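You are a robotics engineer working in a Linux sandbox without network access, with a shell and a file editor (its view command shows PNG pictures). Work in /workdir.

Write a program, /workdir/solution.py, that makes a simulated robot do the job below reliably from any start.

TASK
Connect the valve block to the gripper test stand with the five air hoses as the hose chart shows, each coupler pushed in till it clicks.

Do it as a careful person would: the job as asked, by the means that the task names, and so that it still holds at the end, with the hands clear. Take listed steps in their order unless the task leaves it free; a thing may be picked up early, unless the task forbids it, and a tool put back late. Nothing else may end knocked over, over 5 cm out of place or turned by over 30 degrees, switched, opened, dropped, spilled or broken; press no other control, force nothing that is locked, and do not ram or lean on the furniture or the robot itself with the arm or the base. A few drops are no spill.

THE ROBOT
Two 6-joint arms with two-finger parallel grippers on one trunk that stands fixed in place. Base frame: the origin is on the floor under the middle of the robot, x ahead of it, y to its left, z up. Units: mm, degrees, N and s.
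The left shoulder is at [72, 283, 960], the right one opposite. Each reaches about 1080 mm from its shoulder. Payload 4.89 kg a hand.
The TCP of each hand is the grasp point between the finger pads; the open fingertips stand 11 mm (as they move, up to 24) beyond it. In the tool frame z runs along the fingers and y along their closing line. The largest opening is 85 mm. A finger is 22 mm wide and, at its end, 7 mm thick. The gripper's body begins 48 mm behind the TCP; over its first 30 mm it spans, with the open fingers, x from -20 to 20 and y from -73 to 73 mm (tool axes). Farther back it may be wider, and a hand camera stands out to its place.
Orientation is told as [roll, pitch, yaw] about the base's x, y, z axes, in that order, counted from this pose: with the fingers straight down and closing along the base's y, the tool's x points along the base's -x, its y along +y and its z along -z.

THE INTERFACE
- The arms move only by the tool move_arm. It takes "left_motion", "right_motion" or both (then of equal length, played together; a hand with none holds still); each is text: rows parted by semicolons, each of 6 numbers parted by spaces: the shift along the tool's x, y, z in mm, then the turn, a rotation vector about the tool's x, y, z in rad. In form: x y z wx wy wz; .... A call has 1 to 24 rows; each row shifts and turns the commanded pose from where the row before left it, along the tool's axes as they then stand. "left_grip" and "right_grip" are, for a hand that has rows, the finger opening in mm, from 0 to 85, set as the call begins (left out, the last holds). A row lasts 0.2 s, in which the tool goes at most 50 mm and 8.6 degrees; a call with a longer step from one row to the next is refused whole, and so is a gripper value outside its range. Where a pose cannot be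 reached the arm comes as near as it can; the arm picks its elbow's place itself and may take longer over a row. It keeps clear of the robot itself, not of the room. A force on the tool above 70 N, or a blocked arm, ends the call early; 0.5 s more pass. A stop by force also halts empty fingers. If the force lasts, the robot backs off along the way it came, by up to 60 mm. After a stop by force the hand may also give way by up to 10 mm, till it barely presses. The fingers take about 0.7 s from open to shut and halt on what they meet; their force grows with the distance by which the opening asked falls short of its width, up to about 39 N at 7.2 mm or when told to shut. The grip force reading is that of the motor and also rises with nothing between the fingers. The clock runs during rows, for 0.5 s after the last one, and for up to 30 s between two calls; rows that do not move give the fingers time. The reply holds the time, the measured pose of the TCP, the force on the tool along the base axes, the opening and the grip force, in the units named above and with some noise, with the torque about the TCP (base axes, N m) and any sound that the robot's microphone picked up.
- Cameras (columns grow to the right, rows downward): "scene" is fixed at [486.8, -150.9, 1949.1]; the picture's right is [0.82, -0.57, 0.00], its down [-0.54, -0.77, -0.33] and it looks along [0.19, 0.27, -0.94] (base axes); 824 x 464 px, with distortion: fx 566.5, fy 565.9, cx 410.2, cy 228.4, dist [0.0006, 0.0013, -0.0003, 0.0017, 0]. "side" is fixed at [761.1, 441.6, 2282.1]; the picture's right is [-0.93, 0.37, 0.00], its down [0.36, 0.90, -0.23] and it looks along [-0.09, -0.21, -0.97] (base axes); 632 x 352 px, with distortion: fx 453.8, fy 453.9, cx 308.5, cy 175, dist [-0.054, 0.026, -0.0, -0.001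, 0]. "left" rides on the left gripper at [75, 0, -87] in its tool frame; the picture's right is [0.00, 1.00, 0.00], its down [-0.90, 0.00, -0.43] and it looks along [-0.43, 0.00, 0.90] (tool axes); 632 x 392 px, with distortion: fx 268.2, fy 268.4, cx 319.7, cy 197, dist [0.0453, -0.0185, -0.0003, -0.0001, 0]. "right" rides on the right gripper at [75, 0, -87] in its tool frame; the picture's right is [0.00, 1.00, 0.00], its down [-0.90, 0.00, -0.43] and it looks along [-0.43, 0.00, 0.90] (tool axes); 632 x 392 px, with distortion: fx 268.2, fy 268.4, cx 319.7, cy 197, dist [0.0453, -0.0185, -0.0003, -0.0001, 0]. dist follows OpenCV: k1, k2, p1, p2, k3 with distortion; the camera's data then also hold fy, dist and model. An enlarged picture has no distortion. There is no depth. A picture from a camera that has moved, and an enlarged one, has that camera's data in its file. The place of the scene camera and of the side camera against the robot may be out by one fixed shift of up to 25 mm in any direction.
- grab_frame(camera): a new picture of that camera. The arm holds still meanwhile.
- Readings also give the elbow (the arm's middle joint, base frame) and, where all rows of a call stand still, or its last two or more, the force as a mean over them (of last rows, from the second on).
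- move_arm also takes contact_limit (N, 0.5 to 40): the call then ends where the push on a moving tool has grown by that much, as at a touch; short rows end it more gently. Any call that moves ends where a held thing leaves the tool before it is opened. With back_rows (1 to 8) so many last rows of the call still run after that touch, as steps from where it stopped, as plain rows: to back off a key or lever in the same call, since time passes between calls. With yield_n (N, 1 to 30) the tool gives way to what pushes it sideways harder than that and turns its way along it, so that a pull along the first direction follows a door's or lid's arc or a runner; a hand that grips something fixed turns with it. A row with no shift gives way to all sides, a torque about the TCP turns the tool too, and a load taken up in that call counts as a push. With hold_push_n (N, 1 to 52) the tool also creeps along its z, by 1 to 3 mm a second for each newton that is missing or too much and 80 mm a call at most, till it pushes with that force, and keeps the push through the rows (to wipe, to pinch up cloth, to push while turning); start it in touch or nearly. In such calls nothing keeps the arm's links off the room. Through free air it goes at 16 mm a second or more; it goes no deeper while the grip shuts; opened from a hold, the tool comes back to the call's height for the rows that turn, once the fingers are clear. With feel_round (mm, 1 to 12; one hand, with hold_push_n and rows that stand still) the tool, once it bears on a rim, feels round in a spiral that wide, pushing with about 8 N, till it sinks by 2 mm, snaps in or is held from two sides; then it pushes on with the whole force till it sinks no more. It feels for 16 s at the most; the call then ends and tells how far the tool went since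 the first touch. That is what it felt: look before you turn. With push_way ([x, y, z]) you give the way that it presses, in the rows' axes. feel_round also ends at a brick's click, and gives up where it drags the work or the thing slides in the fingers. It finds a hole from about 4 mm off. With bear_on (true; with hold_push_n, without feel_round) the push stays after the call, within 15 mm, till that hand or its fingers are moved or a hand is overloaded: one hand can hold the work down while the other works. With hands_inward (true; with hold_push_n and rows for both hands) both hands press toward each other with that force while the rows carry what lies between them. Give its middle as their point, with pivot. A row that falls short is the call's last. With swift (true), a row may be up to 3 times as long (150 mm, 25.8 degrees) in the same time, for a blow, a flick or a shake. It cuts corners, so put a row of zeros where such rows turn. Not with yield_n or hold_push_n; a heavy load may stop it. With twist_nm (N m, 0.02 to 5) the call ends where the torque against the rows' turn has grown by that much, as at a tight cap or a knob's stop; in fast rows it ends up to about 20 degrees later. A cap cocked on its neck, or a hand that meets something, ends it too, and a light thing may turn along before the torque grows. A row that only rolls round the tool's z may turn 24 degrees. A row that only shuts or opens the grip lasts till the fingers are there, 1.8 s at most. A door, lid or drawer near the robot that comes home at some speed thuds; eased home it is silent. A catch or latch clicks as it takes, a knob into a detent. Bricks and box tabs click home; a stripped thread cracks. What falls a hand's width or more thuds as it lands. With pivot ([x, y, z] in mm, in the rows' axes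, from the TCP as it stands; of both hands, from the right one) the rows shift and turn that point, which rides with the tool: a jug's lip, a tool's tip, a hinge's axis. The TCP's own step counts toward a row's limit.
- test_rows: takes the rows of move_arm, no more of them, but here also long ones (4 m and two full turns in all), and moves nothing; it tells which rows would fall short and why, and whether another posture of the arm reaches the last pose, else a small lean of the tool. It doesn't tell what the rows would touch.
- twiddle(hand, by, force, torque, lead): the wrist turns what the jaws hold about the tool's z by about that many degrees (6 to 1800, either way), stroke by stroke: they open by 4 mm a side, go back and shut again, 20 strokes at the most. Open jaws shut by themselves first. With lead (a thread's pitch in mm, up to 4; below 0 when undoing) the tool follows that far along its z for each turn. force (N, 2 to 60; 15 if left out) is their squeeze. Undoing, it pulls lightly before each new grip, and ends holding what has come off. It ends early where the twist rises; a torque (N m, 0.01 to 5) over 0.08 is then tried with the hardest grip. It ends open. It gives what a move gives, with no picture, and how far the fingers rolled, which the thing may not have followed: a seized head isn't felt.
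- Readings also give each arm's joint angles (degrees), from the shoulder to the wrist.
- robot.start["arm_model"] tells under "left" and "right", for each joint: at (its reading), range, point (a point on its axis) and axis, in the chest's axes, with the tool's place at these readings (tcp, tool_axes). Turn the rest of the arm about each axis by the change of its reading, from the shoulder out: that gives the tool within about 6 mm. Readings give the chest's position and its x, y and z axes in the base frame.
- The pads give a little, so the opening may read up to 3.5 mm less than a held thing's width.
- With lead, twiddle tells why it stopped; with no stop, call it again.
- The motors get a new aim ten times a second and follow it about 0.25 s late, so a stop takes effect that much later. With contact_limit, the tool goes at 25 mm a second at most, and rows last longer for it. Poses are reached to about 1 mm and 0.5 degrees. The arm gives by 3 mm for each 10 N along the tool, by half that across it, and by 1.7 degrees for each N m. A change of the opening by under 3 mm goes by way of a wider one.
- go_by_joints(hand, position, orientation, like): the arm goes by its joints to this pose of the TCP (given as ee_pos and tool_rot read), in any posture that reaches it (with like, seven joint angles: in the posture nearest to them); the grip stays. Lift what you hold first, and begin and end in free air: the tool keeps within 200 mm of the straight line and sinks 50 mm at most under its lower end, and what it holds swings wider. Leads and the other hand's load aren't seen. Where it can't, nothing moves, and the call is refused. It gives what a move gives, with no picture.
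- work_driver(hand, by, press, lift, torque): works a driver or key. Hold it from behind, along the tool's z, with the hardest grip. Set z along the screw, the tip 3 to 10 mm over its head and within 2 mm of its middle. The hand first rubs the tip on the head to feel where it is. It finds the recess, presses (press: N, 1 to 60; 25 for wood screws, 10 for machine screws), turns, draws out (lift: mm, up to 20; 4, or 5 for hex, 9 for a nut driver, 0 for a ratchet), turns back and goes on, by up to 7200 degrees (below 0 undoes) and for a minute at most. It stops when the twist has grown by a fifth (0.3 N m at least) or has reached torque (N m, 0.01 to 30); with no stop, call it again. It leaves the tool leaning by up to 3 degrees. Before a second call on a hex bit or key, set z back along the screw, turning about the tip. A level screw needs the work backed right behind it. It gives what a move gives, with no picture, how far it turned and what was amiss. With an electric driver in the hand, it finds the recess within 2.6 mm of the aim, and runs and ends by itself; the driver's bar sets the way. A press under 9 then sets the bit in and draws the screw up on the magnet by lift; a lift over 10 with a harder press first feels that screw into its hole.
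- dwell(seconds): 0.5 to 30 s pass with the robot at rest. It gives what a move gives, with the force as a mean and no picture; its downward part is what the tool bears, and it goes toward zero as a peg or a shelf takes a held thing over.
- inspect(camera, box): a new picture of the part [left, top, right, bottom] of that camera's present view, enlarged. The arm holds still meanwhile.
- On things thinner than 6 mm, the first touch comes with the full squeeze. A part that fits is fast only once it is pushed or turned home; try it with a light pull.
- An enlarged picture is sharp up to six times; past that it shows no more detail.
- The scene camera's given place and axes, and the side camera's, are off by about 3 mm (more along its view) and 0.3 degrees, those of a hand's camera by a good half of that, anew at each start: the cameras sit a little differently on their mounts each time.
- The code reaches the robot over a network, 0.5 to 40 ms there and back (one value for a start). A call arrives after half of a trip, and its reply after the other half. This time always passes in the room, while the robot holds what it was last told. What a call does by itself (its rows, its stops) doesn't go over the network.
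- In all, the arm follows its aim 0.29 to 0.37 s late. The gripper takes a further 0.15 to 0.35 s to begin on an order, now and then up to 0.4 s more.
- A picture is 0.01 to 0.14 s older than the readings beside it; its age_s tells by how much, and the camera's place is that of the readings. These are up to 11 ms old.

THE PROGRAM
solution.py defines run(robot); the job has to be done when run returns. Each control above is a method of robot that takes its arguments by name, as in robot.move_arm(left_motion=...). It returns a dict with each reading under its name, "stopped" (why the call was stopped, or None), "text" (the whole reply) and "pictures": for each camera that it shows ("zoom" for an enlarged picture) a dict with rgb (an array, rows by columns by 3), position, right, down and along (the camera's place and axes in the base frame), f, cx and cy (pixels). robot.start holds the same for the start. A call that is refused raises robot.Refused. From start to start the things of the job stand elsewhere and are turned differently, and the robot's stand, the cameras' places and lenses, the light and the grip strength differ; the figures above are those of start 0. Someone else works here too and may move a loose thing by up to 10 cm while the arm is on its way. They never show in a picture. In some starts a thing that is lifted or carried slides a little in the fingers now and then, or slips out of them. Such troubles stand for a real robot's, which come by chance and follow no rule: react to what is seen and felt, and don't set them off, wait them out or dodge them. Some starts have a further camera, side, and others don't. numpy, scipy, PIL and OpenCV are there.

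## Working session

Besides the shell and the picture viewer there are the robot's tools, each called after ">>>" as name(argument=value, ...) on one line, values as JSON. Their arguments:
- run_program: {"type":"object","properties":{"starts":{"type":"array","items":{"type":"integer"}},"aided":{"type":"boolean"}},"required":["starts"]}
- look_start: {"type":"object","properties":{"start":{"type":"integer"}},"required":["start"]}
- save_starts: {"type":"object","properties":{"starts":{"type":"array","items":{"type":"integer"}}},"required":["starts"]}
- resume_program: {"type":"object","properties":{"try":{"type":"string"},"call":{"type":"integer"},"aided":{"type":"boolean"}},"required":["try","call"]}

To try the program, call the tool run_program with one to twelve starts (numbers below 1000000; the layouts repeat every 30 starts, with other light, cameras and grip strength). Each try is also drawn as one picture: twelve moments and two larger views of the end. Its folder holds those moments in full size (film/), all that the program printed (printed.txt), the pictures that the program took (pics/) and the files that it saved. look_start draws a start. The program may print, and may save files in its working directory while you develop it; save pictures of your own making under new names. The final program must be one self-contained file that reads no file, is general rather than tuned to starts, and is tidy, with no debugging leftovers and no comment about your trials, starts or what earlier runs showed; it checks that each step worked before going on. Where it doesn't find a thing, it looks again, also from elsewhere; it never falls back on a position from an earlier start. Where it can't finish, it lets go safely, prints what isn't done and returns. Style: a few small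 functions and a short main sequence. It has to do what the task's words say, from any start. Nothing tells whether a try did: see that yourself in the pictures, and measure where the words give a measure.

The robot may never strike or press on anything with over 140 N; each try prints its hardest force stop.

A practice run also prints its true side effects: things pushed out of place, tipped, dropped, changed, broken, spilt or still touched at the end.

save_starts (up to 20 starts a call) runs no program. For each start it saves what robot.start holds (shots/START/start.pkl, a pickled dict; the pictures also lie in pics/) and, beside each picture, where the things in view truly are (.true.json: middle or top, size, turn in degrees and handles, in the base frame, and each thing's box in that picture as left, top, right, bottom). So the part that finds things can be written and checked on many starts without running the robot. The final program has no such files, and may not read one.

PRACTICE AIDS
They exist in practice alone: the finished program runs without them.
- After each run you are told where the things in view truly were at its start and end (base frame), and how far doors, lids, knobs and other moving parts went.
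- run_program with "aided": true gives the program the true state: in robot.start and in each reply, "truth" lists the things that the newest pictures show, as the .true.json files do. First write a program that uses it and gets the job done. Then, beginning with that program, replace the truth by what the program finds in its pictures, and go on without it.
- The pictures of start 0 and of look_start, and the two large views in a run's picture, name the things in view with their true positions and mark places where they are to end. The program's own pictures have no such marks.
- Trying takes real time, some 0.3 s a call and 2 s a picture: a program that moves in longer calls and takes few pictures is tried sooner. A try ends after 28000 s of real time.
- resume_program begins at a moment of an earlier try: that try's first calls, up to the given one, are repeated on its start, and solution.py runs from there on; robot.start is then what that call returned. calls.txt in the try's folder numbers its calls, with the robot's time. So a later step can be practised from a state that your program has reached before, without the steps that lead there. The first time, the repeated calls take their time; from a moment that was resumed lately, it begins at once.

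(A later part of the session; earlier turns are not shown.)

```bash
cd /workdir && wc -l src/*.py && cat src/10_head.py src/15_arm.py src/20_rig.py
```

```text
  169 src/10_head.py
  138 src/15_arm.py
   94 src/20_rig.py
  170 src/30_table.py
   85 src/35_chart.py
  418 src/50_plan.py
  327 src/60_work.py
   16 src/80_main.py
 1417 total
"""Connects the valve block to the gripper test stand with five air hoses.

Lengths are in mm, angles in degrees, places in the robot's base frame.  All
looking is done with the hand cameras.
"""
import collections
import contextlib
import copy
import itertools
from dataclasses import dataclass, replace
from functools import partial

import cv2
import numpy as np
from PIL import Image, ImageDraw, ImageFont
from scipy import ndimage, optimize, spatial
from scipy.spatial.transform import Rotation

AHEAD, LEFT, UP = np.eye(3)
# The hoses' colours, as shares of the brightness of a white surface next to them.
SHADES = {"red": (0.82, 0.3, 0.29), "yellow": (1.0, 0.86, 0.33), "green": (0.33, 0.65, 0.43),
          "blue": (0.31, 0.47, 0.77), "black": (0.29, 0.29, 0.29)}
COLOURS = tuple(SHADES)
VALVE, STAND = 0, 1
BLOCK_NAMES = {VALVE: "valve block", STAND: "test stand"}
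LABELS = {VALVE: ("1", "2", "3", "4", "5"), STAND: ("OPEN", "SHUT", "LIFT", "VAC", "BLOW")}

PORT_PITCH, PORT_HEIGHT = 40.0, 50.0
# A coupler along its axis, counted from the middle of its hexagonal body.
PIN_TIP, COLLAR_FRONT, BODY_HALF, RELIEF_END = 26.0, 16.0, 12.0, -20.0
AXIS_HEIGHT, HOSE_RADIUS, HOSE_LENGTH = 6.0, 2.0, 440.0


class Trouble(Exception):
    """A step did not work out."""


def unit(v):
    return v / np.linalg.norm(v, axis=-1, keepdims=True)


def heading(yaw):
    angle = np.radians(yaw)
    return np.stack([np.cos(angle), np.sin(angle), 0 * angle], -1)


def bearing(v):
    return np.degrees(np.arctan2(v[..., 1], v[..., 0]))


def wrap(angle):
    return (angle + 180.0) % 360.0 - 180.0


def frame(yaw=0.0, pitch=0.0, roll=0.0):
    """Axes of a thing that heads along yaw, is rolled about that way and has its nose up by pitch."""
    angles = np.stack(np.broadcast_arrays(yaw, roll, np.negative(pitch)), -1)
    return Rotation.from_euler("ZXY", angles, degrees=True).as_matrix()


def tool(yaw=0.0, pitch=0.0, roll=0.0):
    """Tool axes: fingers down, their tips swung by pitch toward the heading."""
    return frame(yaw, pitch, roll) * [-1.0, 1.0, -1.0]


def pose_at(place, offset=(0, 0, 0), yaw=0.0, pitch=0.0, roll=0.0):
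    """The pose (x, y, z, yaw, pitch, roll) that brings the tool's point offset to place."""
    return np.r_[place - tool(yaw, pitch, roll) @ offset, yaw, pitch, roll]


def shifted(pose, by):
    return pose + np.r_[by, 0, 0, 0]


def track(poses, pace=45.0, turn=8.0):
    """The way through poses in even steps of at most pace and turn."""
    steps = [poses[0]]
    for a, b in zip(poses, poses[1:]):
        count = max(np.linalg.norm((b - a)[:3]) / pace, np.abs(b - a)[3:].sum() / turn)
        steps.extend(np.linspace(a, b, int(count) + 2)[1:])
    return np.array(steps)


@dataclass
class Box:
    """An upright box: bounds low and high in a frame at origin that is turned by yaw."""
    origin: np.ndarray
    yaw: float
    low: tuple
    high: tuple

    def corners(self):
        return self.origin + np.array(list(itertools.product(*zip(self.low, self.high)))) @ frame(self.yaw).T

    def distance(self, points):
        local = (points - self.origin) @ frame(self.yaw)
        out = np.maximum(np.array(self.low) - local, local - np.array(self.high))
        return np.linalg.norm(np.maximum(out, 0), axis=-1) + np.minimum(out.max(-1), 0)


class View:
    """A white-balanced picture with the geometry of its camera."""

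    def __init__(self, picture):
        rgb = picture["rgb"].astype(np.float32)
        grey = rgb.mean(2)
        bright = rgb[(grey >= np.median(grey)) & (rgb.max(2) < 254)]
        cast = np.median(bright / (bright.mean(1, keepdims=True) + 1), axis=0) if len(bright) else np.ones(3)
        self.rgb = (rgb / cast).astype(np.float32)
        self.position = np.array(picture["position"], float)
        self.axes = np.array([picture["right"], picture["down"], picture["along"]], float)
        self.focal = np.array([picture["f"], picture.get("fy", picture["f"])])
        self.centre = np.array([picture["cx"], picture["cy"]])
        self.dist = np.array(picture.get("dist", np.zeros(5)), float)
        self.hidden = np.zeros(grey.shape, np.uint8)

    def remounted(self, error):
        """This view with the camera shifted and turned by error, both in its own axes."""
        view = copy.copy(self)
        view.position = self.position + error[:3] @ self.axes
        view.axes = Rotation.from_rotvec(error[3:], degrees=True).as_matrix() @ self.axes
        return view

    def project(self, points):
        local = (np.asarray(points, float) - self.position) @ self.axes.T
        x, y = (local[..., i] / np.maximum(local[..., 2], 1.0) for i in (0, 1))
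        k1, k2, p1, p2, k3 = self.dist
        r2 = np.minimum(x * x + y * y, 3.0)
        gain = 1 + r2 * (k1 + r2 * (k2 + r2 * k3))
        u = x * gain + 2 * p1 * x * y + p2 * (r2 + 2 * x * x)
        v = y * gain + 2 * p2 * x * y + p1 * (r2 + 2 * y * y)
        return np.stack([u, v], -1) * self.focal + self.centre

    def rays(self, pixels):
        flat = (np.asarray(pixels, float).reshape(-1, 1, 2) - self.centre) / self.focal
        flat = cv2.undistortPoints(flat, np.eye(3), self.dist).reshape(-1, 2)
        return unit(np.c_[flat, np.ones(len(flat))] @ self.axes)

    def hide(self, corners, margin=2):
        """Marks the pixels that a convex thing covers."""
        hull = cv2.convexHull(np.clip(self.project(corners), -5000, 5000).round().astype(np.int32))
        cv2.fillConvexPoly(self.hidden, hull, 1)
        cv2.polylines(self.hidden, [hull], True, 1, 2 * margin)

    def sample(self, points, image=None, outside=0):
        """The picture's (or image's) values at a two-dimensional array of places."""
        uv = self.project(points).astype(np.float32)
        return cv2.remap(self.rgb if image is None else image, uv[..., 0], uv[..., 1],
                         cv2.INTER_LINEAR, borderValue=outside)

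    def sees(self, points):
        return self.sample(points, 255 * self.hidden, 255) == 0


def grid(origin, row_way, rows, column_way, columns):
    """Places origin + row * row_way + column * column_way."""
    return origin + np.multiply.outer(rows, row_way)[:, None] + np.multiply.outer(columns, column_way)[None]


def peaks(score, size, floor):
    """Row and column of the local maxima above floor, the highest first."""
    found = np.argwhere((score == ndimage.maximum_filter(score, size)) & (score > floor))
    return found[np.argsort(-score[tuple(found.T)])]


def brassiness(rgb):
    return np.minimum(0.85 * rgb[..., 0], rgb[..., 1]) - rgb[..., 2]


# ---------------------------------------------------------------- the arms

FINGERTIP, PAD_HALF = 24.0, 11.0
MOST_ROWS = 20  # keeps a call under half a turn, so that the wrist's whole turns can be counted from its readings
CAMERA, CAMERA_WAY = np.array([75.0, 0, -87]), np.array([-0.43, 0, 0.9])
WRIST_BACK, WRIST_LINK, WRIST_SIDE, UPPER_ARM, FOREARM = 242.0, 100.0, 134.0, 425.0, 392.0
# Balls (x, y, z, radius) in tool axes that cover the nearly shut gripper, its camera and the flange.
HAND = np.array([(x, side * y, z, r) for side in (-1, 1) for y, z, r, half in
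                 [(16, 20, 4, 7), (20, 12, 7, 4), (20, 0, 7, 4), (22, -14, 10, 8), (34, -30, 12, 8),
                  (45, -46, 12, 8), (54, -62, 12, 8), (40, -80, 16, 6)] for x in (-half, half)]
                + [(0, 0, z, 42) for z in (-115, -150, -195, -WRIST_BACK)] + [(75, 0, -92, 28), (-40, 0, -115, 25)])


class Arm:
    """One arm: its moves, its readings and the room that it takes up."""

    def __init__(self, robot, name):
        self.robot, self.name, self.side = robot, name, 1 if name == "left" else -1
        self.base = np.add(robot.start["chest position"], robot.start["arm_model"][name]["point"][0])
        self.home = np.r_[self.base + (290, -100, 320), 0, 0, 0]
        self.pose, self.mount, self.heard = self.home, np.zeros(6), set()
        self.read(robot.start)
        self.aim = self.pose

    def read(self, reply):
        turn = Rotation.from_euler("xyz", reply[f"{self.name}_tool_rot"], degrees=True)
        yaw, roll, dip = turn.as_euler("ZXY", degrees=True)
        self.pose = np.r_[reply[f"{self.name}_ee_pos"], self.pose[3] + wrap(yaw - self.pose[3]), -dip, roll]
        self.width, self.force = reply[f"{self.name}_gripper_width"], np.array(reply[f"{self.name}_ft_force"])
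        self.heard |= {sound for sound in ("snap", "pop") if sound in reply["text"].partition("heard:")[2]}

    def place_of(self, offset):
        return self.pose[:3] + np.asarray(offset) @ tool(*self.pose[3:]).T

    def call(self, control, **arguments):
        try:
            return getattr(self.robot, control)(**arguments)
        except self.robot.Refused as reason:
            raise Trouble(f"the robot refused: {reason}") from reason

    def play(self, rows, grip=None, **options):
        """One call; tells whether it was cut short."""
        if grip is not None:
            options[f"{self.name}_grip"] = grip
        options[f"{self.name}_motion"] = ";".join(" ".join(f"{v:.5f}" for v in row) for row in rows)
        reply = self.call("move_arm", **options)
        self.read(reply)
        cut_short = bool(reply["stopped"]) or "now the measured one" in reply["text"]
        if cut_short:
            self.aim = self.pose
        return cut_short

    def move(self, *poses, pace=45.0, rest=1, **options):
        """Moves through poses; tells whether it was stopped on the way.

        The next move starts from the measured place but from the turn that was asked for,
        because correcting the wrist's small errors only makes new ones.
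        """
        steps = track([self.aim, *poses], pace)
        axes = tool(*steps[:, 3:].T)
        shifts = np.einsum("nij,ni->nj", axes[:-1], np.diff(steps[:, :3], axis=0))
        turns = Rotation.from_matrix(axes[:-1].transpose(0, 2, 1) @ axes[1:]).as_rotvec()
        rows = np.r_[np.c_[shifts, turns], np.zeros((rest, 6))]
        if any(self.play(part, **options) for part in np.array_split(rows, (len(rows) - 1) // MOST_ROWS + 1)):
            return True
        turned_as_asked = np.abs(self.pose - steps[-1])[3:].max() < 1
        self.aim = np.r_[self.pose[:3], (steps[-1] if turned_as_asked else self.pose)[3:]]
        return False

    def go(self, *poses, **options):
        """A move through free air that has to arrive."""
        if self.move(*poses, **options) or np.linalg.norm((self.pose - poses[-1])[:3]) > 25:
            raise Trouble(f"the {self.name} hand did not arrive")

    def bring(self, offset, place, tolerance):
        """Shifts the hand through free air till its point offset is at place."""
        for _ in range(4):
            miss = place - self.place_of(offset)
            if np.abs(miss).max() > tolerance:
                self.go(shifted(self.aim, miss), pace=20)

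    def grip(self, opening):
        self.play(np.zeros((1, 6)), grip=opening)

    def look(self, box=None):
        """A picture from this hand, or an enlarged part of it, with the fingers marked as hidden."""
        if box is None:
            view = View(self.call("grab_frame", camera=self.name)["pictures"][self.name])
        else:
            view = View(self.call("inspect", camera=self.name, box=list(box))["pictures"]["zoom"])
        view = view.remounted(self.mount)
        gap, tip = self.width / 2 - 2, np.interp(self.width, (0, 40, 85), (25, 23, 12))
        pad, links = [(12, gap + 12, tip), (12, gap + 20, tip - 38)], [(18, gap + 28, tip - 36), (22, 76, -52)]
        for side, part in itertools.product((-1, 1), (pad, links)):
            view.hide(self.place_of([(x, side * y, z) for half, outer, z in part
                                     for x in (-half, half) for y in (gap, outer)]))
        return view

    def clearance(self, poses, boxes):
        """For each pose the least gap between the arm and the boxes, or the limits of its reach."""
        axes = tool(*poses[:, 3:].T)
        wrist = poses[:, :3] - WRIST_BACK * axes[..., 2]
        out = wrist - self.base
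        swing = bearing(out) + self.side * np.degrees(np.arcsin(WRIST_SIDE / np.hypot(*out[:, :2].T).clip(140)))
        outward = self.side * heading(swing + 90)
        inner = wrist - WRIST_LINK * self.side * unit(np.cross(axes[..., 2], outward))
        outer = inner + WRIST_SIDE * outward
        span = np.linalg.norm(outer - self.base, axis=1, keepdims=True)
        line = (outer - self.base) / span
        along = (span ** 2 + UPPER_ARM ** 2 - FOREARM ** 2) / (2 * span)
        rise = np.sqrt(np.maximum(UPPER_ARM ** 2 - along ** 2, 0))
        elbow = self.base + along * line + rise * self.side * np.cross(line, outward)
        links = [(inner + wrist) / 2, inner, (inner + outer) / 2, outer + 22 * outward,
                 *np.linspace(outer, elbow, 8)]
        balls = np.concatenate([poses[:, None, :3] + HAND[:, :3] @ axes.transpose(0, 2, 1), np.stack(links, 1)], 1)
        radii = np.r_[HAND[:, 3], [44] * len(links)]
        spare = np.minimum(UPPER_ARM + FOREARM - 10 - span[:, 0], 2 * (172 - np.abs(poses[:, 3] - swing)))
        return np.min([(box.distance(balls) - radii).min(1) for box in boxes] + [spare.clip(-5)], axis=0)

    def least_gap(self, poses, boxes):
        return self.clearance(track(poses, pace=15), boxes).min()

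    def nearest(self, pose, boxes):
        """The pose, drawn back toward the robot as far as it takes to be free and well within reach."""
        poses = np.array([shifted(pose, back * np.array([-1, 0, -0.3])) for back in range(0, 150, 5)])
        return poses[np.minimum(self.clearance(poses, boxes), 10).argmax()]

    def travel(self, goal, boxes, **options):
        """Goes to goal by the first free way through the air: straight, or drawn back on the way."""
        back = [np.r_[self.home[0] + 100, pose[1], self.home[2] - 70, pose[3:]] for pose in (self.aim, goal)]
        ways = [[goal], [back[0], goal], [back[1], goal], [*back, goal], [self.home, goal]]
        enough = min(self.clearance(np.array([self.aim, goal]), boxes).min() - 2, 15)
        gaps = [min(self.least_gap([self.aim, *way], boxes), enough) for way in ways]
        if max(gaps) < min(enough, 0) - 3:
            raise Trouble(f"the {self.name} hand has no free way")
        self.go(*ways[np.argmax(gaps)], **options)


# ---------------------------------------------------------------- the two blocks

MOUNT_PLAY = np.array([10.0, 10.0, 13.0, 0.8, 0.8, 0.8])


@dataclass
class Block:
    """A row of five ports: the middle one's place, and the heading into the ports."""
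    middle: np.ndarray
    yaw: float

    @property
    def left(self):
        return heading(self.yaw + 90)

    def port(self, index):
        """Ports count from 0 at the left."""
        return self.middle + np.multiply.outer((2 - np.asarray(index)) * PORT_PITCH, self.left)

    def boxes(self):
        """The body, what is mounted on top of it, and its feet."""
        return [Box(self.middle, self.yaw, (0, -104, -PORT_HEIGHT), (78, 104, 34)),
                Box(self.middle, self.yaw, (6, -95, 34), (75, 95, 72)),
                Box(self.middle, self.yaw, (18, -130, -PORT_HEIGHT), (52, 130, 8 - PORT_HEIGHT))]


def fit_block(block, sightings):
    """The block whose ports best match sightings: (view, port index, pixel)."""
    def misses(q):
        trial = Block(q[:3], q[3])
        return np.concatenate([view.project(trial.port(i)) - pixel for view, i, pixel in sightings])

    fit = optimize.least_squares(misses, [*block.middle, block.yaw], loss="soft_l1", f_scale=0.5)
    return Block(fit.x[:3], fit.x[3])


def fit_mount(blocks, sightings):
    """A hand camera's mounting error and the blocks, fitted together to each block's sightings."""
    def unpack(q):
        return q[:6], [Block(part[:3], part[3]) for part in q[6:].reshape(-1, 4)]

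    def misses(q):
        error, trial = unpack(q)
        return np.concatenate([error / MOUNT_PLAY] + [view.remounted(error).project(block.port(i)) - pixel
                                                      for block, seen in zip(trial, sightings)
                                                      for view, i, pixel in seen])

    start = np.r_[np.zeros(6), np.ravel([[*block.middle, block.yaw] for block in blocks])]
    return unpack(optimize.least_squares(misses, start, loss="soft_l1", f_scale=0.5).x)


def find_rows(view, size):
    """Level rows of five evenly spaced brass spots of about that size in pixels."""
    brass = np.maximum(brassiness(view.rgb), 0) / np.median(view.rgb)
    blob = cv2.GaussianBlur(brass, (0, 0), size / 2) - cv2.GaussianBlur(brass, (0, 0), size)
    spots = peaks(blob, 2 * size - 1, 0.008)[:60, ::-1].astype(float)
    if len(spots) < 5:
        return
    rays = view.rays(spots)
    below = -rays[:, 2] > 0.1
    spots, level = spots[below], rays[below] / -rays[below, 2:]
    for a, b in itertools.permutations(level, 2):
        yaw, drop = bearing(a - b) - 90, 4 * PORT_PITCH / np.linalg.norm(a - b)
        if abs(yaw) < 25 and 80 < drop < 400:
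            block = Block(view.position + drop * (a + b) / 2, yaw)
            gaps = np.linalg.norm(view.project(block.port(range(5)))[:, None] - spots, axis=2)
            if gaps.min(1).max() < size / 2:
                yield fit_block(block, [(view, i, spots[j]) for i, j in enumerate(gaps.argmin(1))])


def find_blocks(view):
    """The valve block and the stand: two rows of brass rings side by side, or None."""
    rows = [row for size in (6, 9, 13) for row in find_rows(view, size) if len(sight_rings(view, row)) > 3]
    pairs = [(a, b) for a, b in itertools.permutations(rows, 2)
             if abs(a.middle[2] - b.middle[2]) < 15 and 200 < a.middle[1] - b.middle[1] < 400]
    return min(pairs, key=lambda pair: abs(pair[0].middle[2] - pair[1].middle[2]), default=None)


def sight_rings(view, block, step=0.25, reach=8.0):
    """Sightings of the block's free ports, each found by matching a ring on the face."""
    span = np.arange(-12, 12.01, step)
    ring = cv2.GaussianBlur((abs(np.hypot(*np.meshgrid(span, span)) - 5.9) < 2.8).astype(np.float32), (0, 0), 2)
    wide, sightings = np.arange(-12 - reach, 12.01 + reach, step), []
    for i in range(5):
        places = grid(block.port(i), UP, wide, block.left, wide)
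        match = cv2.matchTemplate(brassiness(view.sample(places)), ring, cv2.TM_CCOEFF_NORMED)
        top = np.maximum(match - match.max() + 0.03, 0)
        up, left = np.array(ndimage.center_of_mass(top)) * step - reach
        place = block.port(i) + up * UP + left * block.left
        if match.max() > 0.6 and view.sees(grid(place, UP, span[::8], block.left, span[::8])).all():
            sightings.append((view, i, view.project(place)))
    return sightings
```

```bash
cd /workdir && cat src/30_table.py src/35_chart.py src/80_main.py
```

```text
# ---------------------------------------------------------------- the table and what lies on it

LAMP_BOX, LAMP_HANDLE, WALL_GAP, HEADROOM = (200.0, 268.0), (60.0, 315.0), 90.0, 560.0
DISC = cv2.getStructuringElement(cv2.MORPH_ELLIPSE, (23, 23))


@dataclass
class Bench:
    """The table's height, the limits of its free top, and the fixed things round it."""
    height: float
    front: float
    back: float
    right: float
    left: float
    boxes: list

    def margin(self, places):
        """How far places lie inside the limits."""
        x, y = places[..., 0], places[..., 1]
        return np.minimum(np.minimum(x - self.front, self.back - x), np.minimum(y - self.right, self.left - y))


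def first_drop(profile, least=0.18):
    """The index at which a profile of log brightness first drops sharply, else its length."""
    drop = profile[:-8] - profile[8:]
    found = np.flatnonzero((drop > least) & (drop == ndimage.maximum_filter(drop, 7)))
    return found[0] + 4 if len(found) else len(profile)


def find_bench(view, valve, stand):
    """Follows the bright table top outward from the blocks, to its edges and to the lamp box."""
    foot = (valve.middle + stand.middle) / 2 - PORT_HEIGHT * UP
    places = grid(foot, -AHEAD, np.arange(450.0), LEFT, np.arange(-600.0, 601))
    plain = cv2.morphologyEx(view.sample(places)[..., 2], cv2.MORPH_CLOSE, np.ones((19, 19)))
    light = np.log(cv2.GaussianBlur(plain, (0, 0), 1.5) + 5)
    across = np.median(light[20:220], axis=0)
    left, right = first_drop(across[850:]) + 250, first_drop(across[350::-1]) + 250
    depth = first_drop(np.median(light[200:, 450:750], axis=1)) + 200
    boxes = [Box(foot, 0, (-depth, -right - LAMP_BOX[0], 0), (150, -right, LAMP_BOX[1])),
             Box(foot, 0, (-depth, -right - LAMP_BOX[0], 0), (150, -right - LAMP_HANDLE[0], LAMP_HANDLE[1])),
             Box(foot, 0, (-1000, left + WALL_GAP, 0), (1000, 2000, 2000)),
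             Box(foot, 0, (135, -2000, 0), (1000, 2000, 2000)),
             Box(foot, 0, (-70, -2000, HEADROOM), (1000, -115, 2000))]
    return Bench(foot[2], foot[0] - depth, foot[0] + 120, foot[1] - right, foot[1] + left, boxes)


def relative_shades(rgb, seen):
    """The colours as shares of those of the bare table round about; white where nothing is seen."""
    dimmest = cv2.GaussianBlur(rgb.min(2), (0, 0), 1) * seen
    bare = seen & (dimmest > 0.85 * cv2.morphologyEx(dimmest, cv2.MORPH_CLOSE, DISC))
    weight = bare.astype(np.float32)
    table = cv2.GaussianBlur(rgb * weight[..., None], (0, 0), 6) + 1e-4 * np.median(rgb[seen], axis=0)
    shades = rgb * (cv2.GaussianBlur(weight, (0, 0), 6) + 1e-4)[..., None] / table
    return np.where(seen[..., None], np.minimum(shades, 1.15), 1).astype(np.float32)


def name_colours(shades):
    """For each shade the index of the hose colour that it is most like."""
    def tint(rgb):
        return rgb - rgb.mean(-1, keepdims=True)

    match = tint(shades) @ unit(tint(np.array(list(SHADES.values()))[:-1])).T
    return np.where(match.max(-1) > 0.02 + 0.11 * shades.mean(-1), match.argmax(-1), COLOURS.index("black"))


class Map:
    """What lies at a height over the table, between the corners low and high, from above at a pixel a mm."""

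    def __init__(self, views, bench, low, high, height=AXIS_HEIGHT):
        self.origin = np.array([low[0], low[1], bench.height + height])
        self.places = grid(self.origin, AHEAD, np.arange(high[0] - low[0]), LEFT, np.arange(high[1] - low[1]))
        self.shades = np.ones(self.places.shape, np.float32)
        self.seen = np.zeros(self.places.shape[:2], bool)
        for view in views:
            seen = view.sees(self.places) & (bench.margin(self.places) > 6)
            if seen.any():
                fresh = seen & ~self.seen
                self.shades[fresh] = relative_shades(view.sample(self.places), seen)[fresh]
                self.seen |= seen
        smooth = cv2.GaussianBlur(self.shades, (0, 0), 0.7)
        names = name_colours(smooth)
        palest = np.where(names == COLOURS.index("black"), 0.72, 0.82)
        cover = np.clip((palest - smooth.min(2)) / 0.25, 0, 1).astype(np.float32)
        self.layers = {colour: cover * (names == i) for i, colour in enumerate(COLOURS)}

    def at(self, image, places):
        """The image's values at a two-dimensional array of places."""
        index = (places - self.origin).astype(np.float32)
        return cv2.remap(image, index[..., 1], index[..., 0], cv2.INTER_LINEAR, borderMode=cv2.BORDER_REPLICATE)

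    def patch(self, image, place, yaw, along, across):
        """The image round place, its rows running along the heading yaw."""
        return self.at(image, grid(place, heading(yaw), along, heading(yaw + 90), across))

    def fit_coupler(self, colour, place, yaws, reach, front=32):
        """The likeness, middle and heading of the coupler that, up to front, best matches within reach of place."""
        along, across = np.arange(-32.0 - reach, front + 1 + reach), np.arange(-11.0 - reach, 12 + reach)
        model, fits = coupler_picture(colour)[:33 + front], []
        for yaw in yaws:
            match = cv2.matchTemplate(self.patch(self.shades, place, yaw, along, across), model, cv2.TM_CCOEFF_NORMED)
            ahead, aside = np.array(np.unravel_index(match.argmax(), match.shape)) - reach
            fits.append((match.max(), place + ahead * heading(yaw) + aside * heading(yaw + 90), yaw))
        return max(fits, key=lambda fit: fit[0])

    def couplers(self, colour):
        """Middle and heading of the couplers of a colour, the surest first."""
        bulk, fits = cv2.GaussianBlur(self.layers[colour], (0, 0), 4), []
        for row, column in peaks(bulk, 15, 0.55)[:8]:
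            _, place, yaw = self.fit_coupler(colour, self.places[row, column], range(-180, 180, 10), 9)
            fits.append(self.fit_coupler(colour, place, yaw + np.arange(-8, 9), 2))
        found, solid = [], self.layers[colour] * (1 - self.shades.min(2))
        for likeness, place, yaw in sorted(fits, key=lambda fit: -fit[0]):
            body = self.patch(solid, place, yaw, np.arange(-9.0, 10), np.arange(-4.0, 5))
            if likeness > 0.6 and body.mean() > 0.45 and all(np.linalg.norm(place - p) > 12 for p, _ in found):
                found.append((place, wrap(yaw)))
        return found

    def fit_hose(self, colour, place, yaw, reach=10):
        """How well a straight piece of hose fits near place, and its middle and heading."""
        fits, dark = [], self.layers[colour] * (1 - self.shades.min(2))
        for turn in range(-24, 25, 3):
            strip = self.patch(dark, place, yaw + turn, np.arange(-14.0, 15), np.arange(-reach - 1.0, reach + 2))
            profile = np.convolve(strip.mean(0), np.ones(3) / 3, "valid")
            fits.append((profile.max(), place + (profile.argmax() - reach) * heading(yaw + turn + 90), yaw + turn))
        return max(fits, key=lambda fit: fit[0])

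    def finger_room(self, colour, place, yaw, on_hose, ahead):
        """How far to both sides nothing else lies, so far ahead of a hose or a coupler's middle at place.

        A coupler that is crossed by a hose has no room.
        """
        along, across = np.mgrid[-20:23 + int(ahead), -30:31]
        layers = {name: self.patch(layer, place, yaw, along[:, 0], across[0]) for name, layer in self.layers.items()}
        others = sum(layer * ((name != colour) | (np.abs(across) > 11)) for name, layer in layers.items()) > 0.7
        if not on_hose and others[(np.abs(along) < 10) & (np.abs(across) < 5)].sum() > 12:
            return 0.0
        own_shape = np.abs(across) <= (3 if on_hose else np.where(np.abs(along) <= COLLAR_FRONT + 2, 8, 6))
        gaps = (np.abs(across) + 1.5 * np.maximum(np.abs(along - ahead) - PAD_HALF - 3, 0))[others & ~own_shape]
        return np.sort(gaps)[7] if len(gaps) > 7 else 30.0

    def room(self, ignored=None):
        """For each pixel the distance to the nearest thing, but for those of an ignored colour."""
        things = sum(layer for colour, layer in self.layers.items() if colour != ignored) > 0.7
        things = cv2.morphologyEx(things.astype(np.uint8), cv2.MORPH_OPEN, np.ones((2, 2)))
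        return ndimage.distance_transform_edt(self.seen & (things == 0)).astype(np.float32)

    def trace(self, colour, place, yaw, step=5.0):
        """Places along the hose that leaves place at the heading yaw, as far as it can be followed."""
        layer, points, lost = cv2.GaussianBlur(self.layers[colour], (0, 0), 1.2), [place], 0
        turns = np.arange(-30.0, 31, 3)
        while lost < 6 and len(points) * step < HOSE_LENGTH:
            rays = points[-1] + np.multiply.outer(np.arange(2.0, 16, 2), heading(yaw + turns))
            support = self.at(layer, rays).mean(0) - 1e-3 * np.abs(turns)
            lost = lost + 1 if support.max() < 0.1 else 0
            yaw += 0 if lost else turns[support.argmax()]
            points.append(points[-1] + step * heading(yaw))
        return np.array(points[:len(points) - lost])


def coupler_picture(colour):
    """How a coupler looks from above, its pin toward the last row."""
    picture = np.ones((65, 23, 3), np.float32)
    along, across = np.mgrid[-32:33, -11:12]
    for start, stop, half, shade in [(-32, RELIEF_END, HOSE_RADIUS, SHADES[colour]), (RELIEF_END, 0, 3.5, 0.2),
                                     (0, PIN_TIP - 1, 2.5, 0.55), (0, COLLAR_FRONT, 5, (0.7, 0.6, 0.38)),
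                                     (-BODY_HALF, BODY_HALF, 6.5, SHADES[colour])]:
        picture[(along >= start) & (along <= stop) & (np.abs(across) <= half)] = shade
    return cv2.GaussianBlur(picture, (0, 0), 1.2)


# ---------------------------------------------------------------- reading the chart and the labels

CHART_BEHIND, CHART_LEAN = 105.0, 17.0


def glyphs(ink):
    """The lettering in a picture of ink, cut out and brought to a standard size and contrast."""
    marks = np.argwhere(ink >= 0.5 * np.percentile(ink, 98))[:, ::-1]
    cut = cv2.getRectSubPix(ink, (3.5 * marks.std(0) + 2).astype(int).tolist(), marks.mean(0).tolist())
    small = cv2.GaussianBlur(cv2.resize(cut, (48, 16), interpolation=cv2.INTER_AREA), (0, 0), 1.2)
    return unit((small - small.mean()).ravel() + 1e-6)


def lettered(text):
    page = Image.new("L", (320, 100))
    ImageDraw.Draw(page).text((10, 10), text, 255, ImageFont.load_default(64), stroke_width=2)
    return glyphs(np.asarray(page, np.float32))


def likeness_to(texts, patch):
    """How much the lettering in a patch of picture is like each of the texts."""
    grey = cv2.GaussianBlur(patch.mean(2), (0, 0), 0.8)
    return np.array([lettered(text) for text in texts]) @ glyphs(np.abs(grey - np.median(grey[[0, -1]])))


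def best_order(likeness):
    """For each of five signs the index of the text that it bears, each text used once."""
    signs, texts = optimize.linear_sum_assignment(likeness, maximize=True)
    log('   signs', texts, '\n', np.array2string(np.asarray(likeness), precision=2))  #DBG
    if np.asarray(likeness)[signs, texts].mean() < 0.4:
        raise Trouble("the lettering cannot be read")
    return texts


def read_labels(views, block, texts):
    """For each port the index of the text above it."""
    rows, half = [], min(19.5, 9.0 * len(texts[0]))
    for port in block.port(range(5)):
        places = grid(port, UP, np.arange(32.0, 13.5, -0.3), block.left, np.arange(half, -half, -0.3))
        best = sorted(views, key=lambda view: -view.sees(places).mean())[:2]
        rows.append(np.mean([likeness_to(texts, view.sample(places)) for view in best], axis=0))
    return best_order(rows)


def chart_plane(blocks):
    """Places a mm apart on a plane that leans back behind the blocks as a chart on an easel does."""
    foot = (blocks[VALVE].middle + blocks[STAND].middle) / 2 + CHART_BEHIND * AHEAD
    return grid(foot, frame(pitch=-CHART_LEAN)[:, 2], np.arange(330.0, 20, -1), LEFT, np.arange(300.0, -300, -1))


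def find_bars(view, places):
    """Left, top, width and height of the chart's five colour bars in places, from the top down."""
    rgb = view.sample(places)
    paper = cv2.morphologyEx(rgb.min(2), cv2.MORPH_CLOSE, np.ones((27, 3)))
    ink = cv2.morphologyEx(np.uint8((rgb.min(2) < 0.7 * paper) & view.sees(places)), cv2.MORPH_CLOSE, np.ones((1, 7)))
    stats = cv2.connectedComponentsWithStats(ink, connectivity=4)[2][1:]
    bars = [(left, top, width, height) for left, top, width, height, area in stats
            if 100 < width < 200 and 10 < height < 26 and area > 0.6 * width * height]
    for bar in bars:
        stack = [other for other in bars if abs(other[0] - bar[0]) < 12 and abs(other[2] - bar[2]) < 20]
        if len(stack) == 5:
            return sorted(stack, key=lambda other: other[1])
    raise Trouble("the hose chart was not found")


def read_chart(view, places):
    """For each hose colour the index of its valve's number and of its word on the stand."""
    numbers, words, shades = [], [], []
    for left, top, width, height in find_bars(view, places):
        middle, half = places[top + height // 2, left + width // 2], width / 2
        up, rows = unit(places[0, 0] - places[1, 0]), np.arange(12.5, -12.6, -0.3)
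        number, word = (grid(middle, up, rows, -LEFT, np.arange(start, stop, 0.3))
                        for start, stop in ((-half - 50, -half - 8), (half + 6, half + 68)))
        if not (view.sees(number).all() and view.sees(word).all()):
            raise Trouble("the hose chart is partly hidden")
        numbers.append(likeness_to(LABELS[VALVE], view.sample(number)))
        words.append(likeness_to(LABELS[STAND], view.sample(word)))
        bar = view.sample(places[top + 4:top + height - 4, left + 8:left + 28])
        shades.append(np.median(bar, axis=(0, 1)) / np.percentile(view.sample(number), 70, axis=(0, 1)))
    colours = [COLOURS[i] for i in name_colours(np.array(shades))]
    if len(set(colours)) < 5:
        raise Trouble("the chart's colours cannot be told apart")
    return dict(zip(colours, zip(best_order(numbers), best_order(words))))


def run(robot):
    robot = Spy(robot)  #DBG
    try:
        plan = set_up(robot)
    except Trouble as trouble:
        print(f"No hose is connected: {trouble}.")
        return
    try:
        connect(plan)
        print("All five hoses are connected as the chart shows.")
    except Trouble as trouble:
        undone = [f"{colour} at the {BLOCK_NAMES[block]}" for colour, block in plan.ports.keys() - plan.plugged]
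        print(f"Stopped, as {trouble}.  Not plugged in: {', '.join(sorted(undone)) or 'none that is known'}.")
    with contextlib.suppress(Trouble):
        travel(plan, plan.arms[0], plan.arms[0].home)
    log('DONE', len(plan.plugged))  #DBG
```

```bash
cd /workdir && cat src/50_plan.py
```

```text
# ---------------------------------------------------------------- planning

OPENING, HOSE_OPENING, GRIP_BEHIND, FINGER_THICKNESS = 20.0, 14.0, 2.0, 7.0
HOVER, CARRY, SIGHTING, FINGER_WAY = 120.0, 64.0, 55.0, 18.0
# How the hand may stand to what it grips, the handiest first: pitch, roll, skew, and how far the fingertips
# stay over the table.  Raised fingertips take a coupler without the hoses that lie next to it.
FLIPS = (0, 180, -180)
PLUG_STANCES = [(pitch, roll, 0, 0) for roll in (0, 5, -5) for pitch in (6, 14)]
UPRIGHT_STANCES = list(itertools.product((0, 10, -10, 20, 30), [0], FLIPS, [0]))
SHIFT_STANCES = (UPRIGHT_STANCES + list(itertools.product((0, 14, -14), (9, -9), FLIPS, [0]))
                 + list(itertools.product((0, 7, -7), [0], FLIPS, [3.6])))
HOSE_STANCES = UPRIGHT_STANCES + [(pitch, 0, flip + skew, 0) for pitch in (20, 30, 40)
                                  for skew in (25, -25, 45, -45) for flip in FLIPS]


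@dataclass(eq=False)
class End:
    """An end of a hose: the block that it is meant for, its coupler's pose, and places along the hose."""
    colour: str
    block: int
    middle: np.ndarray
    yaw: float
    hose: np.ndarray = None
    in_sight: bool = True

    @property
    def key(self):
        return self.colour, self.block

    @property
    def side(self):
        """The sign of y on the side of its partner that this end belongs on."""
        return 1 if self.block == VALVE else -1

    @property
    def tail(self):
        return self.middle + RELIEF_END * heading(self.yaw)

    def box(self):
        return Box(self.middle, self.yaw, (RELIEF_END, -7, -AXIS_HEIGHT), (COLLAR_FRONT, 7, AXIS_HEIGHT))


@dataclass
class Grasp:
    """A grip on an end at place, which lies so far behind the coupler's middle and heads along yaw.

    Fingers that come down ahead of the coupler run in along the table, which parts it from a neighbour.
    """
    arm: Arm
    end: End
    place: np.ndarray
    yaw: float
    behind: float
    pitch: float = 0.0
    roll: float = 0.0
    skew: float = 0.0
    raised: float = 0.0

    @property
    def on_hose(self):
        return self.behind > BODY_HALF

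    @property
    def run_in(self):
        return max(-self.behind - 10, 0)

    @property
    def slant(self):
        return abs(np.sin(np.radians(self.skew)))

    @property
    def opening(self):
        return HOSE_OPENING + 25 * self.slant if self.on_hose else OPENING

    @property
    def room_needed(self):
        return 2.0 if self.raised else self.opening / 2 + FINGER_THICKNESS + PAD_HALF * self.slant

    def room(self, table):
        middle = self.place if self.on_hose else self.place + self.behind * heading(self.yaw)
        return table.finger_room(self.end.colour, middle, self.yaw, self.on_hose, max(-self.behind, 0))

    def pose(self):
        """The hand's pose for this grip; a hose is gripped with the fingertips' lowest corners."""
        upward = tool(0, self.pitch, self.roll)[2]
        height, corner = (HOSE_RADIUS, (PAD_HALF - 2) * np.sign(self.pitch)) if self.on_hose else (AXIS_HEIGHT, 0)
        lowest = np.abs(upward) @ (PAD_HALF, self.opening / 2 + FINGER_THICKNESS, FINGERTIP)
        offset = (corner, 0, (height - self.raised - lowest - upward[0] * corner) / upward[2])
        return pose_at(self.place + (height - AXIS_HEIGHT) * UP, offset, self.yaw + self.skew, self.pitch, self.roll)

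    def at(self, middle, yaw):
        """The same grip with the coupler lying elsewhere."""
        return replace(self, place=middle - (self.behind + self.run_in) * heading(yaw), yaw=yaw)

    def tip(self, pose):
        """Where the pin's tip is in tool axes, if the fingers shut at pose."""
        tip = (self.place + (PIN_TIP + self.behind) * heading(self.yaw) - pose[:3]) @ tool(*pose[3:])
        return tip * (1, 0, 1)

    def holds(self):
        """Whether the fingers are as far apart as what they grip is thick."""
        return 1 < self.arm.width < 5.5 if self.on_hose else 10.5 < self.arm.width < 15.5

    def is_like(self, other):
        return self.raised == other.raised and np.linalg.norm(self.place - other.place) < 15


@dataclass
class Move:
    """A grasp, the same grip where it is to be let go (with none, it goes into its port), and how high it travels."""
    grasp: Grasp
    release: Grasp = None
    height: float = CARRY


def wound(yaw, block):
    """A coupler's heading, counted so that turning it back to zero puts no loop into its hose."""
    return wrap(yaw - 60) + 60 if block == VALVE else wrap(yaw + 60) - 60


def hose_curve(a, b):
    """A guess at the places along a hose between the ends a and b."""
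    t, handles = np.linspace(0, 1, 45)[:, None], np.arange(20.0, 330, 15)[:, None, None]
    curves = ((1 - t) ** 3 * a.tail + 3 * t * (1 - t) ** 2 * (a.tail - handles * heading(a.yaw))
              + t ** 3 * b.tail + 3 * t ** 2 * (1 - t) * (b.tail - handles * heading(b.yaw)))
    lengths = np.linalg.norm(np.diff(curves, axis=1), axis=2).sum(1)
    return curves[np.abs(lengths - HOSE_LENGTH).argmin()]


def apart(a, b):
    """The distance between places as seen from above."""
    return np.linalg.norm((a - b)[..., :2], axis=-1)


def gap_to(curve, places):
    return apart(places[..., None, :], curve).min(-1, initial=1000)


def gap_to_hull(curves, places):
    """How far places lie outside the area that the curves span."""
    if not curves:
        return np.full(len(places), np.inf)
    sides = spatial.ConvexHull(np.concatenate(curves)[:, :2]).equations
    return (places[:, :2] @ sides[:, :2].T + sides[:, 2]).max(1)


def turning(hose):
    """By how much a hose turns to the left along its way; zero if only a part of it is known."""
    steps = np.diff(hose, axis=0)
    return wrap(np.diff(bearing(steps))).sum() * (np.linalg.norm(steps, axis=1).sum() > 0.9 * HOSE_LENGTH)


def drag(moved, other):
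    """How far a loose end is pulled along when the other end of its hose is put at moved."""
    bend = np.abs(wrap(moved.yaw - bearing(moved.tail - other.tail)))
    return np.maximum(apart(moved.tail, other.tail) + 0.75 * bend - 400, 0)


def first(things):
    return next(filter(None, things), None)


class Planner:
    """Knows what is plugged in and what lies where, and chooses the next move."""

    def __init__(self, arms, blocks, bench, ports):
        self.arms, self.blocks, self.bench, self.ports = arms, blocks, bench, ports
        self.plugged, self.ends, self.table, self.order = set(), [], None, ()
        self.moved, self.failed = collections.defaultdict(list), []
        self.crowding = False

    def seat(self, colour, block):
        """That end as it sits in its port."""
        port, yaw = self.blocks[block].port(self.ports[colour, block]), self.blocks[block].yaw
        return End(colour, block, port - COLLAR_FRONT * heading(yaw), yaw)

    def arc(self, colour):
        """Where that hose will lie once it is connected."""
        return hose_curve(self.seat(colour, VALVE), self.seat(colour, STAND))

    def ends_of(self, colour):
        return [end for end in self.ends if end.colour == colour]

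    def partner(self, end):
        return first(other for other in self.ends_of(end.colour) if other.block != end.block) or self.seat(
            end.colour, 1 - end.block)

    def covered_by(self, curve, colour):
        """The loose couplers of other hoses that a hose along curve would lie on or next to."""
        return [end for end in self.ends if end.colour != colour and gap_to(curve, end.middle) < 30]

    def lies_under(self, end, colour):
        """Whether the end's hose passes under the loose hose of that colour where it first meets it, not far away."""
        places = ndimage.zoom(end.hose[:60], (5, 1), order=1, mode="nearest")
        near = np.any([gap_to(other.hose, places) < 5 for other in self.ends_of(colour)], axis=0)
        darkening = 1 - self.table.at(self.table.shades, places[None])[0]
        own, other = (darkening @ np.linalg.pinv(1 - np.array([SHADES[end.colour], SHADES[colour]]))).T
        return (other > own + 0.1)[ndimage.label(near)[0] == 1].any()

    def fixtures(self):
        return [box for block in self.blocks for box in block.boxes()]

    def obstacles(self, arm, *ignored):
        """What this arm has to keep clear of, but for some loose ends."""
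        idle = [Box(other.home[:3], 0, (-150, -100, -30), (60, 100, 400)) for other in self.arms if other is not arm]
        ends = [self.seat(*key) for key in self.plugged] + [e for e in self.ends if e.in_sight and e not in ignored]
        return self.bench.boxes + self.fixtures() + idle + [end.box() for end in ends]

    # What the arms can do

    def least_gap(self, grasp):
        """The least gap round the arm on its way to the grasp; running in, it may nudge loose ends."""
        arm, pose = grasp.arm, grasp.pose()
        poses = np.array([shifted(pose, height * UP) for height in (0, 30, 60, 90, HOVER)])
        gap = arm.clearance(poses, self.obstacles(arm, grasp.end)).min()
        if grasp.run_in:
            ran_in = shifted(pose, -grasp.run_in * heading(grasp.yaw))
            gap = min(gap, arm.least_gap([ran_in], self.obstacles(arm, *self.ends)))
        return gap

    def within_reach(self, end, middles, yaws):
        """For each of these ways that the coupler might lie, whether an arm could get at it."""
        poses = np.c_[middles + (FINGERTIP - AXIS_HEIGHT) * UP, yaws, np.tile(PLUG_STANCES[0][:2], (len(yaws), 1))]
        gaps = [[arm.clearance(shifted(poses, height * UP), self.obstacles(arm, end)) for height in (0, HOVER)]
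                for arm in self.arms]
        return np.min(gaps, axis=1).max(0) > 5

    def grasps_at(self, end, site, stances):
        """The grips at a site (place, yaw, behind) that the fingers and an arm have room for."""
        room = np.inf if self.crowding else Grasp(self.arms[0], end, *site).room(self.table)
        for stance, arm in itertools.product(stances, self.arms):
            grasp = Grasp(arm, end, *site, *stance)
            if (self.bench.margin(grasp.place) > 15 and room > grasp.room_needed + 1.5
                    and not any(map(grasp.is_like, self.failed)) and self.least_gap(grasp) > 3):
                yield grasp

    def coupler_grasps(self, end, stances, behind=GRIP_BEHIND):
        if end.in_sight:
            yield from self.grasps_at(end, (end.middle - behind * heading(end.yaw), end.yaw, behind), stances)

    def hose_grasps(self, end):
        hose = end.hose
        for i in range(4, min(len(hose) - 3, 64), 2):
            site = hose[i], end.yaw + wrap(bearing(hose[i - 2] - hose[i + 2]) - end.yaw), 5.0 * i - RELIEF_END
            yield from itertools.islice(self.grasps_at(end, site, HOSE_STANCES), 3)

    def lift(self, grasp):
        """The poses that take a gripped coupler out from under any hose over its pin, up, and off the blocks."""
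        drawn_back = shifted(grasp.pose(), 18 * UP - (18 + grasp.run_in) * heading(grasp.yaw))
        pose = shifted(drawn_back, (CARRY - 18) * UP)
        clear = min(block.middle[0] for block in self.blocks) - SIGHTING - PIN_TIP
        return [drawn_back, pose, np.r_[min(pose[0], clear), pose[1:]]]

    def approach(self, grasp, tip):
        """The poses in front of the port, far and near, with the pin's tip at that place in the hand."""
        seat, boxes = self.seat(*grasp.end.key), self.obstacles(grasp.arm, grasp.end)
        inward = heading(seat.yaw)
        port = seat.middle + COLLAR_FRONT * inward
        places = (port - SIGHTING * inward + (CARRY + AXIS_HEIGHT - PORT_HEIGHT) * UP, port - 5 * inward)
        ways = ([pose_at(place, tip, seat.yaw, grasp.pitch, roll) for place in places] for roll in (0, 7, -7, 14, -14))
        return first(way for way in ways if grasp.arm.least_gap([*way, shifted(way[-1], 12 * inward)], boxes) > 0)

    def delivery(self, move):
        """The poses from the grasp to the release."""
        up = [shifted(move.grasp.pose(), move.height * UP)] if move.grasp.on_hose else self.lift(move.grasp)
        return [*up, shifted(move.release.pose(), move.height * UP), move.release.pose()]

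    def can_deliver(self, move):
        arm, way = move.grasp.arm, [*self.delivery(move), shifted(move.release.pose(), HOVER * UP)]
        return arm.least_gap(way, self.obstacles(arm, *(self.ends if move.grasp.on_hose else [move.grasp.end]))) > 1

    # The three kinds of move

    def plug_move(self, end):
        """A move that takes the end straight into its port, or None."""
        for grasp in [] if self.crowding else self.coupler_grasps(end, PLUG_STANCES):
            poses = self.approach(grasp, grasp.tip(grasp.pose()))
            if poses and grasp.arm.least_gap([*self.lift(grasp), poses[0]], self.obstacles(grasp.arm, end)) > 1:
                return Move(grasp)
        return None

    def spots(self, end, earlier):
        """Free places to lay the end down at, the best first.

        Good ones are new and away from where the earlier hoses will hang.  Going straight back along its own hose
        would push that off the table, and going over a hose that lies on its own would wind the two together.
        """
        other, seat = self.partner(end), self.seat(*end.key)
        arcs = [self.arc(colour) for colour in COLOURS if colour in earlier or not self.ends_of(colour)]
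        tried = np.reshape([move.release.place for move in self.moved[end.key]], (-1, 3))
        places = np.tile(self.table.places[::15, ::15].reshape(-1, 3), (2, 1))
        room = np.tile(self.table.room(end.colour)[::15, ::15].ravel(), 2)
        span, away = apart(places, other.middle), wound(bearing(places - other.middle), end.block)
        share = np.maximum(np.minimum(span / 370, 1), np.repeat((0.0, 1.0), len(places) // 2))
        spot = replace(end, middle=places, yaw=share * np.clip(away, -110, 110))
        cost = (0.3 * apart(places, seat.middle) + 0.15 * apart(places, end.middle) + 0.3 * np.abs(spot.yaw)
                + 6 * np.maximum(50 - room, 0) + 8 * np.maximum(50 - gap_to_hull(arcs, places), 0)
                + 3 * drag(spot, other) + 2 * np.maximum(90 - gap_to(tried, places), 0)
                + 2.5 * np.maximum(110 - apart(places, end.middle - 180 * heading(end.yaw)), 0))
        free = ((room > 22) & (self.bench.margin(places) > 50) & (places[:, 0] < seat.middle[0] - 55) & (span > 60)
                & (apart(places, end.middle) > 28) & (end.side * (places - other.middle)[:, 1] > 25))
        if other.key in self.plugged:
            free &= span < 350
        else:
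            other_seat = self.seat(*other.key)
            cost += 3 * np.maximum(end.side * (other_seat.middle - places)[:, 1] + 40, 0) + 2 * drag(other_seat, spot)
        free[free] = self.within_reach(end, places[free], spot.yaw[free])
        rated, on_top = [], [e for e in self.ends if e.colour != end.colour and self.lies_under(end, e.colour)]
        for i in np.flatnonzero(free)[np.argsort(cost[free])][:80]:
            moved = replace(end, middle=places[i], yaw=spot.yaw[i])
            curve = hose_curve(moved, other)
            overhang = max(-self.bench.margin(curve).min(), 0)
            crossed = sum(gap_to(e.hose, curve).min() < 7 for e in self.ends if e.colour in earlier)
            crossed += sum(gap_to(e.hose, np.linspace(end.middle, moved.middle)).min() < 7 for e in on_top)
            rated.append((cost[i] + 150 * (len(self.covered_by(curve, end.colour)) + crossed) + 2 * overhang, moved))
        return [moved for _, moved in sorted(rated, key=lambda pair: pair[0])]

    def shift_move(self, end, *keep_clear, run_in=False):
        """A move that lays the coupler down in the open, clear of the hoses that go in before it, or None."""
        sites = [(UPRIGHT_STANCES, -24), (UPRIGHT_STANCES, -40)] if run_in else [(SHIFT_STANCES, GRIP_BEHIND)]
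        grasps = list(itertools.islice((grasp for site in sites for grasp in self.coupler_grasps(end, *site)), 6))
        spots = self.spots(end, self.order[:self.order.index(end.colour)] + keep_clear) if grasps else []
        moves = (Move(grasp, grasp.at(spot.middle, spot.yaw)) for spot in spots for grasp in grasps)
        return first(filter(self.can_deliver, moves))

    def pulls(self, end):
        """Ways to draw the end along by its hose: the cost, the move, and the coupler's pose after it.

        The fingers stay just over the table where nothing is in their way, and else go over the other hoses.
        """
        other, room = self.partner(end), self.table.room(end.colour)
        ways = range(-80, 81, 20) if end.middle[0] < self.bench.front + 30 else range(100, 261, 20)
        for grasp, way, length in itertools.product(self.hose_grasps(end), ways, range(45, 260, 25)):
            place = grasp.place + length * heading(way)
            yaw = grasp.yaw + wrap(bearing(end.middle - place) - grasp.yaw)
            middle, drawn = place + grasp.behind * heading(yaw), apart(place, end.middle) - grasp.behind
            slack = HOSE_LENGTH + BODY_HALF - grasp.behind - apart(place, other.tail)
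            if drawn < 30 or self.bench.margin(place) < 20 or (slack < 50 and other.key in self.plugged):
                continue
            *passed, landing = self.table.at(room, np.array([[*np.linspace(grasp.place, place, 20)[2:], middle]]))[0]
            if passed[-1] > FINGER_WAY:
                low, pushed = min(passed) > FINGER_WAY, apart(grasp.place, other.tail) - apart(place, other.tail)
                to_edge = other.middle[0] + min(place[0] - grasp.place[0], 0) - self.bench.front
                cost = (0.3 * grasp.behind + 0.2 * (length + abs(yaw - grasp.yaw)) + abs(grasp.pitch) - 50 * low
                        + max(pushed, 0) - 0.5 * min(slack, 0) - 4 * min(landing, 34) + 2 * max(40 - to_edge, 0))
                release = replace(grasp, place=place, yaw=grasp.yaw + np.clip(yaw - grasp.yaw, -40, 40))
                yield cost, Move(grasp, release, 8 if low else 50), middle, yaw

    def pull_move(self, end):
        """A move that draws a coupler which cannot be gripped into the open by its hose, or None."""
        options = list(self.pulls(end))
        if not options:
            return None
        costs, moves, middles, yaws = zip(*options)
        costs = costs - 120 * self.within_reach(end, np.array(middles), yaws)
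        return first(filter(self.can_deliver, (moves[i] for i in np.argsort(costs))))

    # Choosing

    def make_way(self, end, *keep_clear):
        """Shifts the end, or else pulls it, or else runs in on it; three moves of a kind make that kind yield."""
        shift, pull = partial(self.shift_move, end, *keep_clear), partial(self.pull_move, end)
        run_in, pulled = partial(shift, run_in=True), [move.grasp.on_hose for move in self.moved[end.key][-3:]]
        kinds = ((pull, shift, run_in) if pulled == [False] * 3 else
                 (shift, run_in, pull) if pulled == [True] * 3 else (shift, pull, run_in))
        return first(kind() for kind in kinds)

    def strain(self, end):
        """How far plugging this end in first would drag its partner along; passing over it counts for more."""
        seat, other = self.seat(*end.key), self.partner(end)
        ahead, aside, _ = seat.middle - other.middle
        return drag(seat, other) + 1000 * (end.side * aside < 55 - 0.3 * np.clip(ahead, 50, 250))

    def steps(self, colour):
        """The moves that would bring this hose on, the most pressing first; None for one that is not possible.

        Couplers that the hose would cover are laid aside, unless it lies on their hoses already, and both its ends
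        are got ready before one is plugged in.
        """
        for end in self.covered_by(self.arc(colour), colour):
            if len(self.moved[end.key]) < 2 and not self.lies_under(end, colour):
                yield self.make_way(end, colour)
        end, *others = sorted(self.ends_of(colour), key=self.strain)
        plug = self.plug_move(end)
        if plug is None:
            yield self.make_way(end)
        elif others and self.strain(end) > 45 and len(self.moved[end.key]) < 4:
            yield self.shift_move(end)
        for other in others:
            if len(self.moved[other.key]) < 4 and not self.plug_move(other):
                yield self.make_way(other)
        yield plug

    def hindrance(self, colour, later):
        """How awkward it is to connect a hose before a later one."""
        ends, later_ends, layer = self.ends_of(colour), self.ends_of(later), self.table.layers[later]
        gaps = gap_to(self.arc(colour), np.array([end.middle for end in later_ends]))
        near = np.arange(-16.0, 17)
        beset = sum(self.table.patch(layer, end.middle, end.yaw, near, near).sum() > 20 for end in ends)
        underneath = self.table.at(layer, ends[0].hose[None]).max() > 0.5
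        way = sum(apart(end.middle, self.seat(*end.key).middle) for end in ends)
        return (np.clip((42 - gaps) / 20, 0, 1).sum() + 0.6 * beset + 0.4 * underneath + 0.002 * way
                + 20 * (len(later_ends) == 1))

    def choose(self, stuck):
        """The next move, taking the hoses one at a time in the order in which they hinder each other least.

        When stuck once, the fingers may push other hoses aside; when stuck twice, a begun hose is left for later.
        """
        self.crowding = stuck == 1
        colours = [colour for colour in COLOURS if self.ends_of(colour)]
        costs = {pair: self.hindrance(*pair) for pair in itertools.permutations(colours, 2)}
        self.order = min(itertools.permutations(colours),
                         key=lambda order: sum(costs[pair] for pair in itertools.combinations(order, 2)))
        begun = [colour for colour in self.order if len(self.ends_of(colour)) == 1 and stuck < 2]
        return first(move for colour in begun or self.order for move in self.steps(colour))
```

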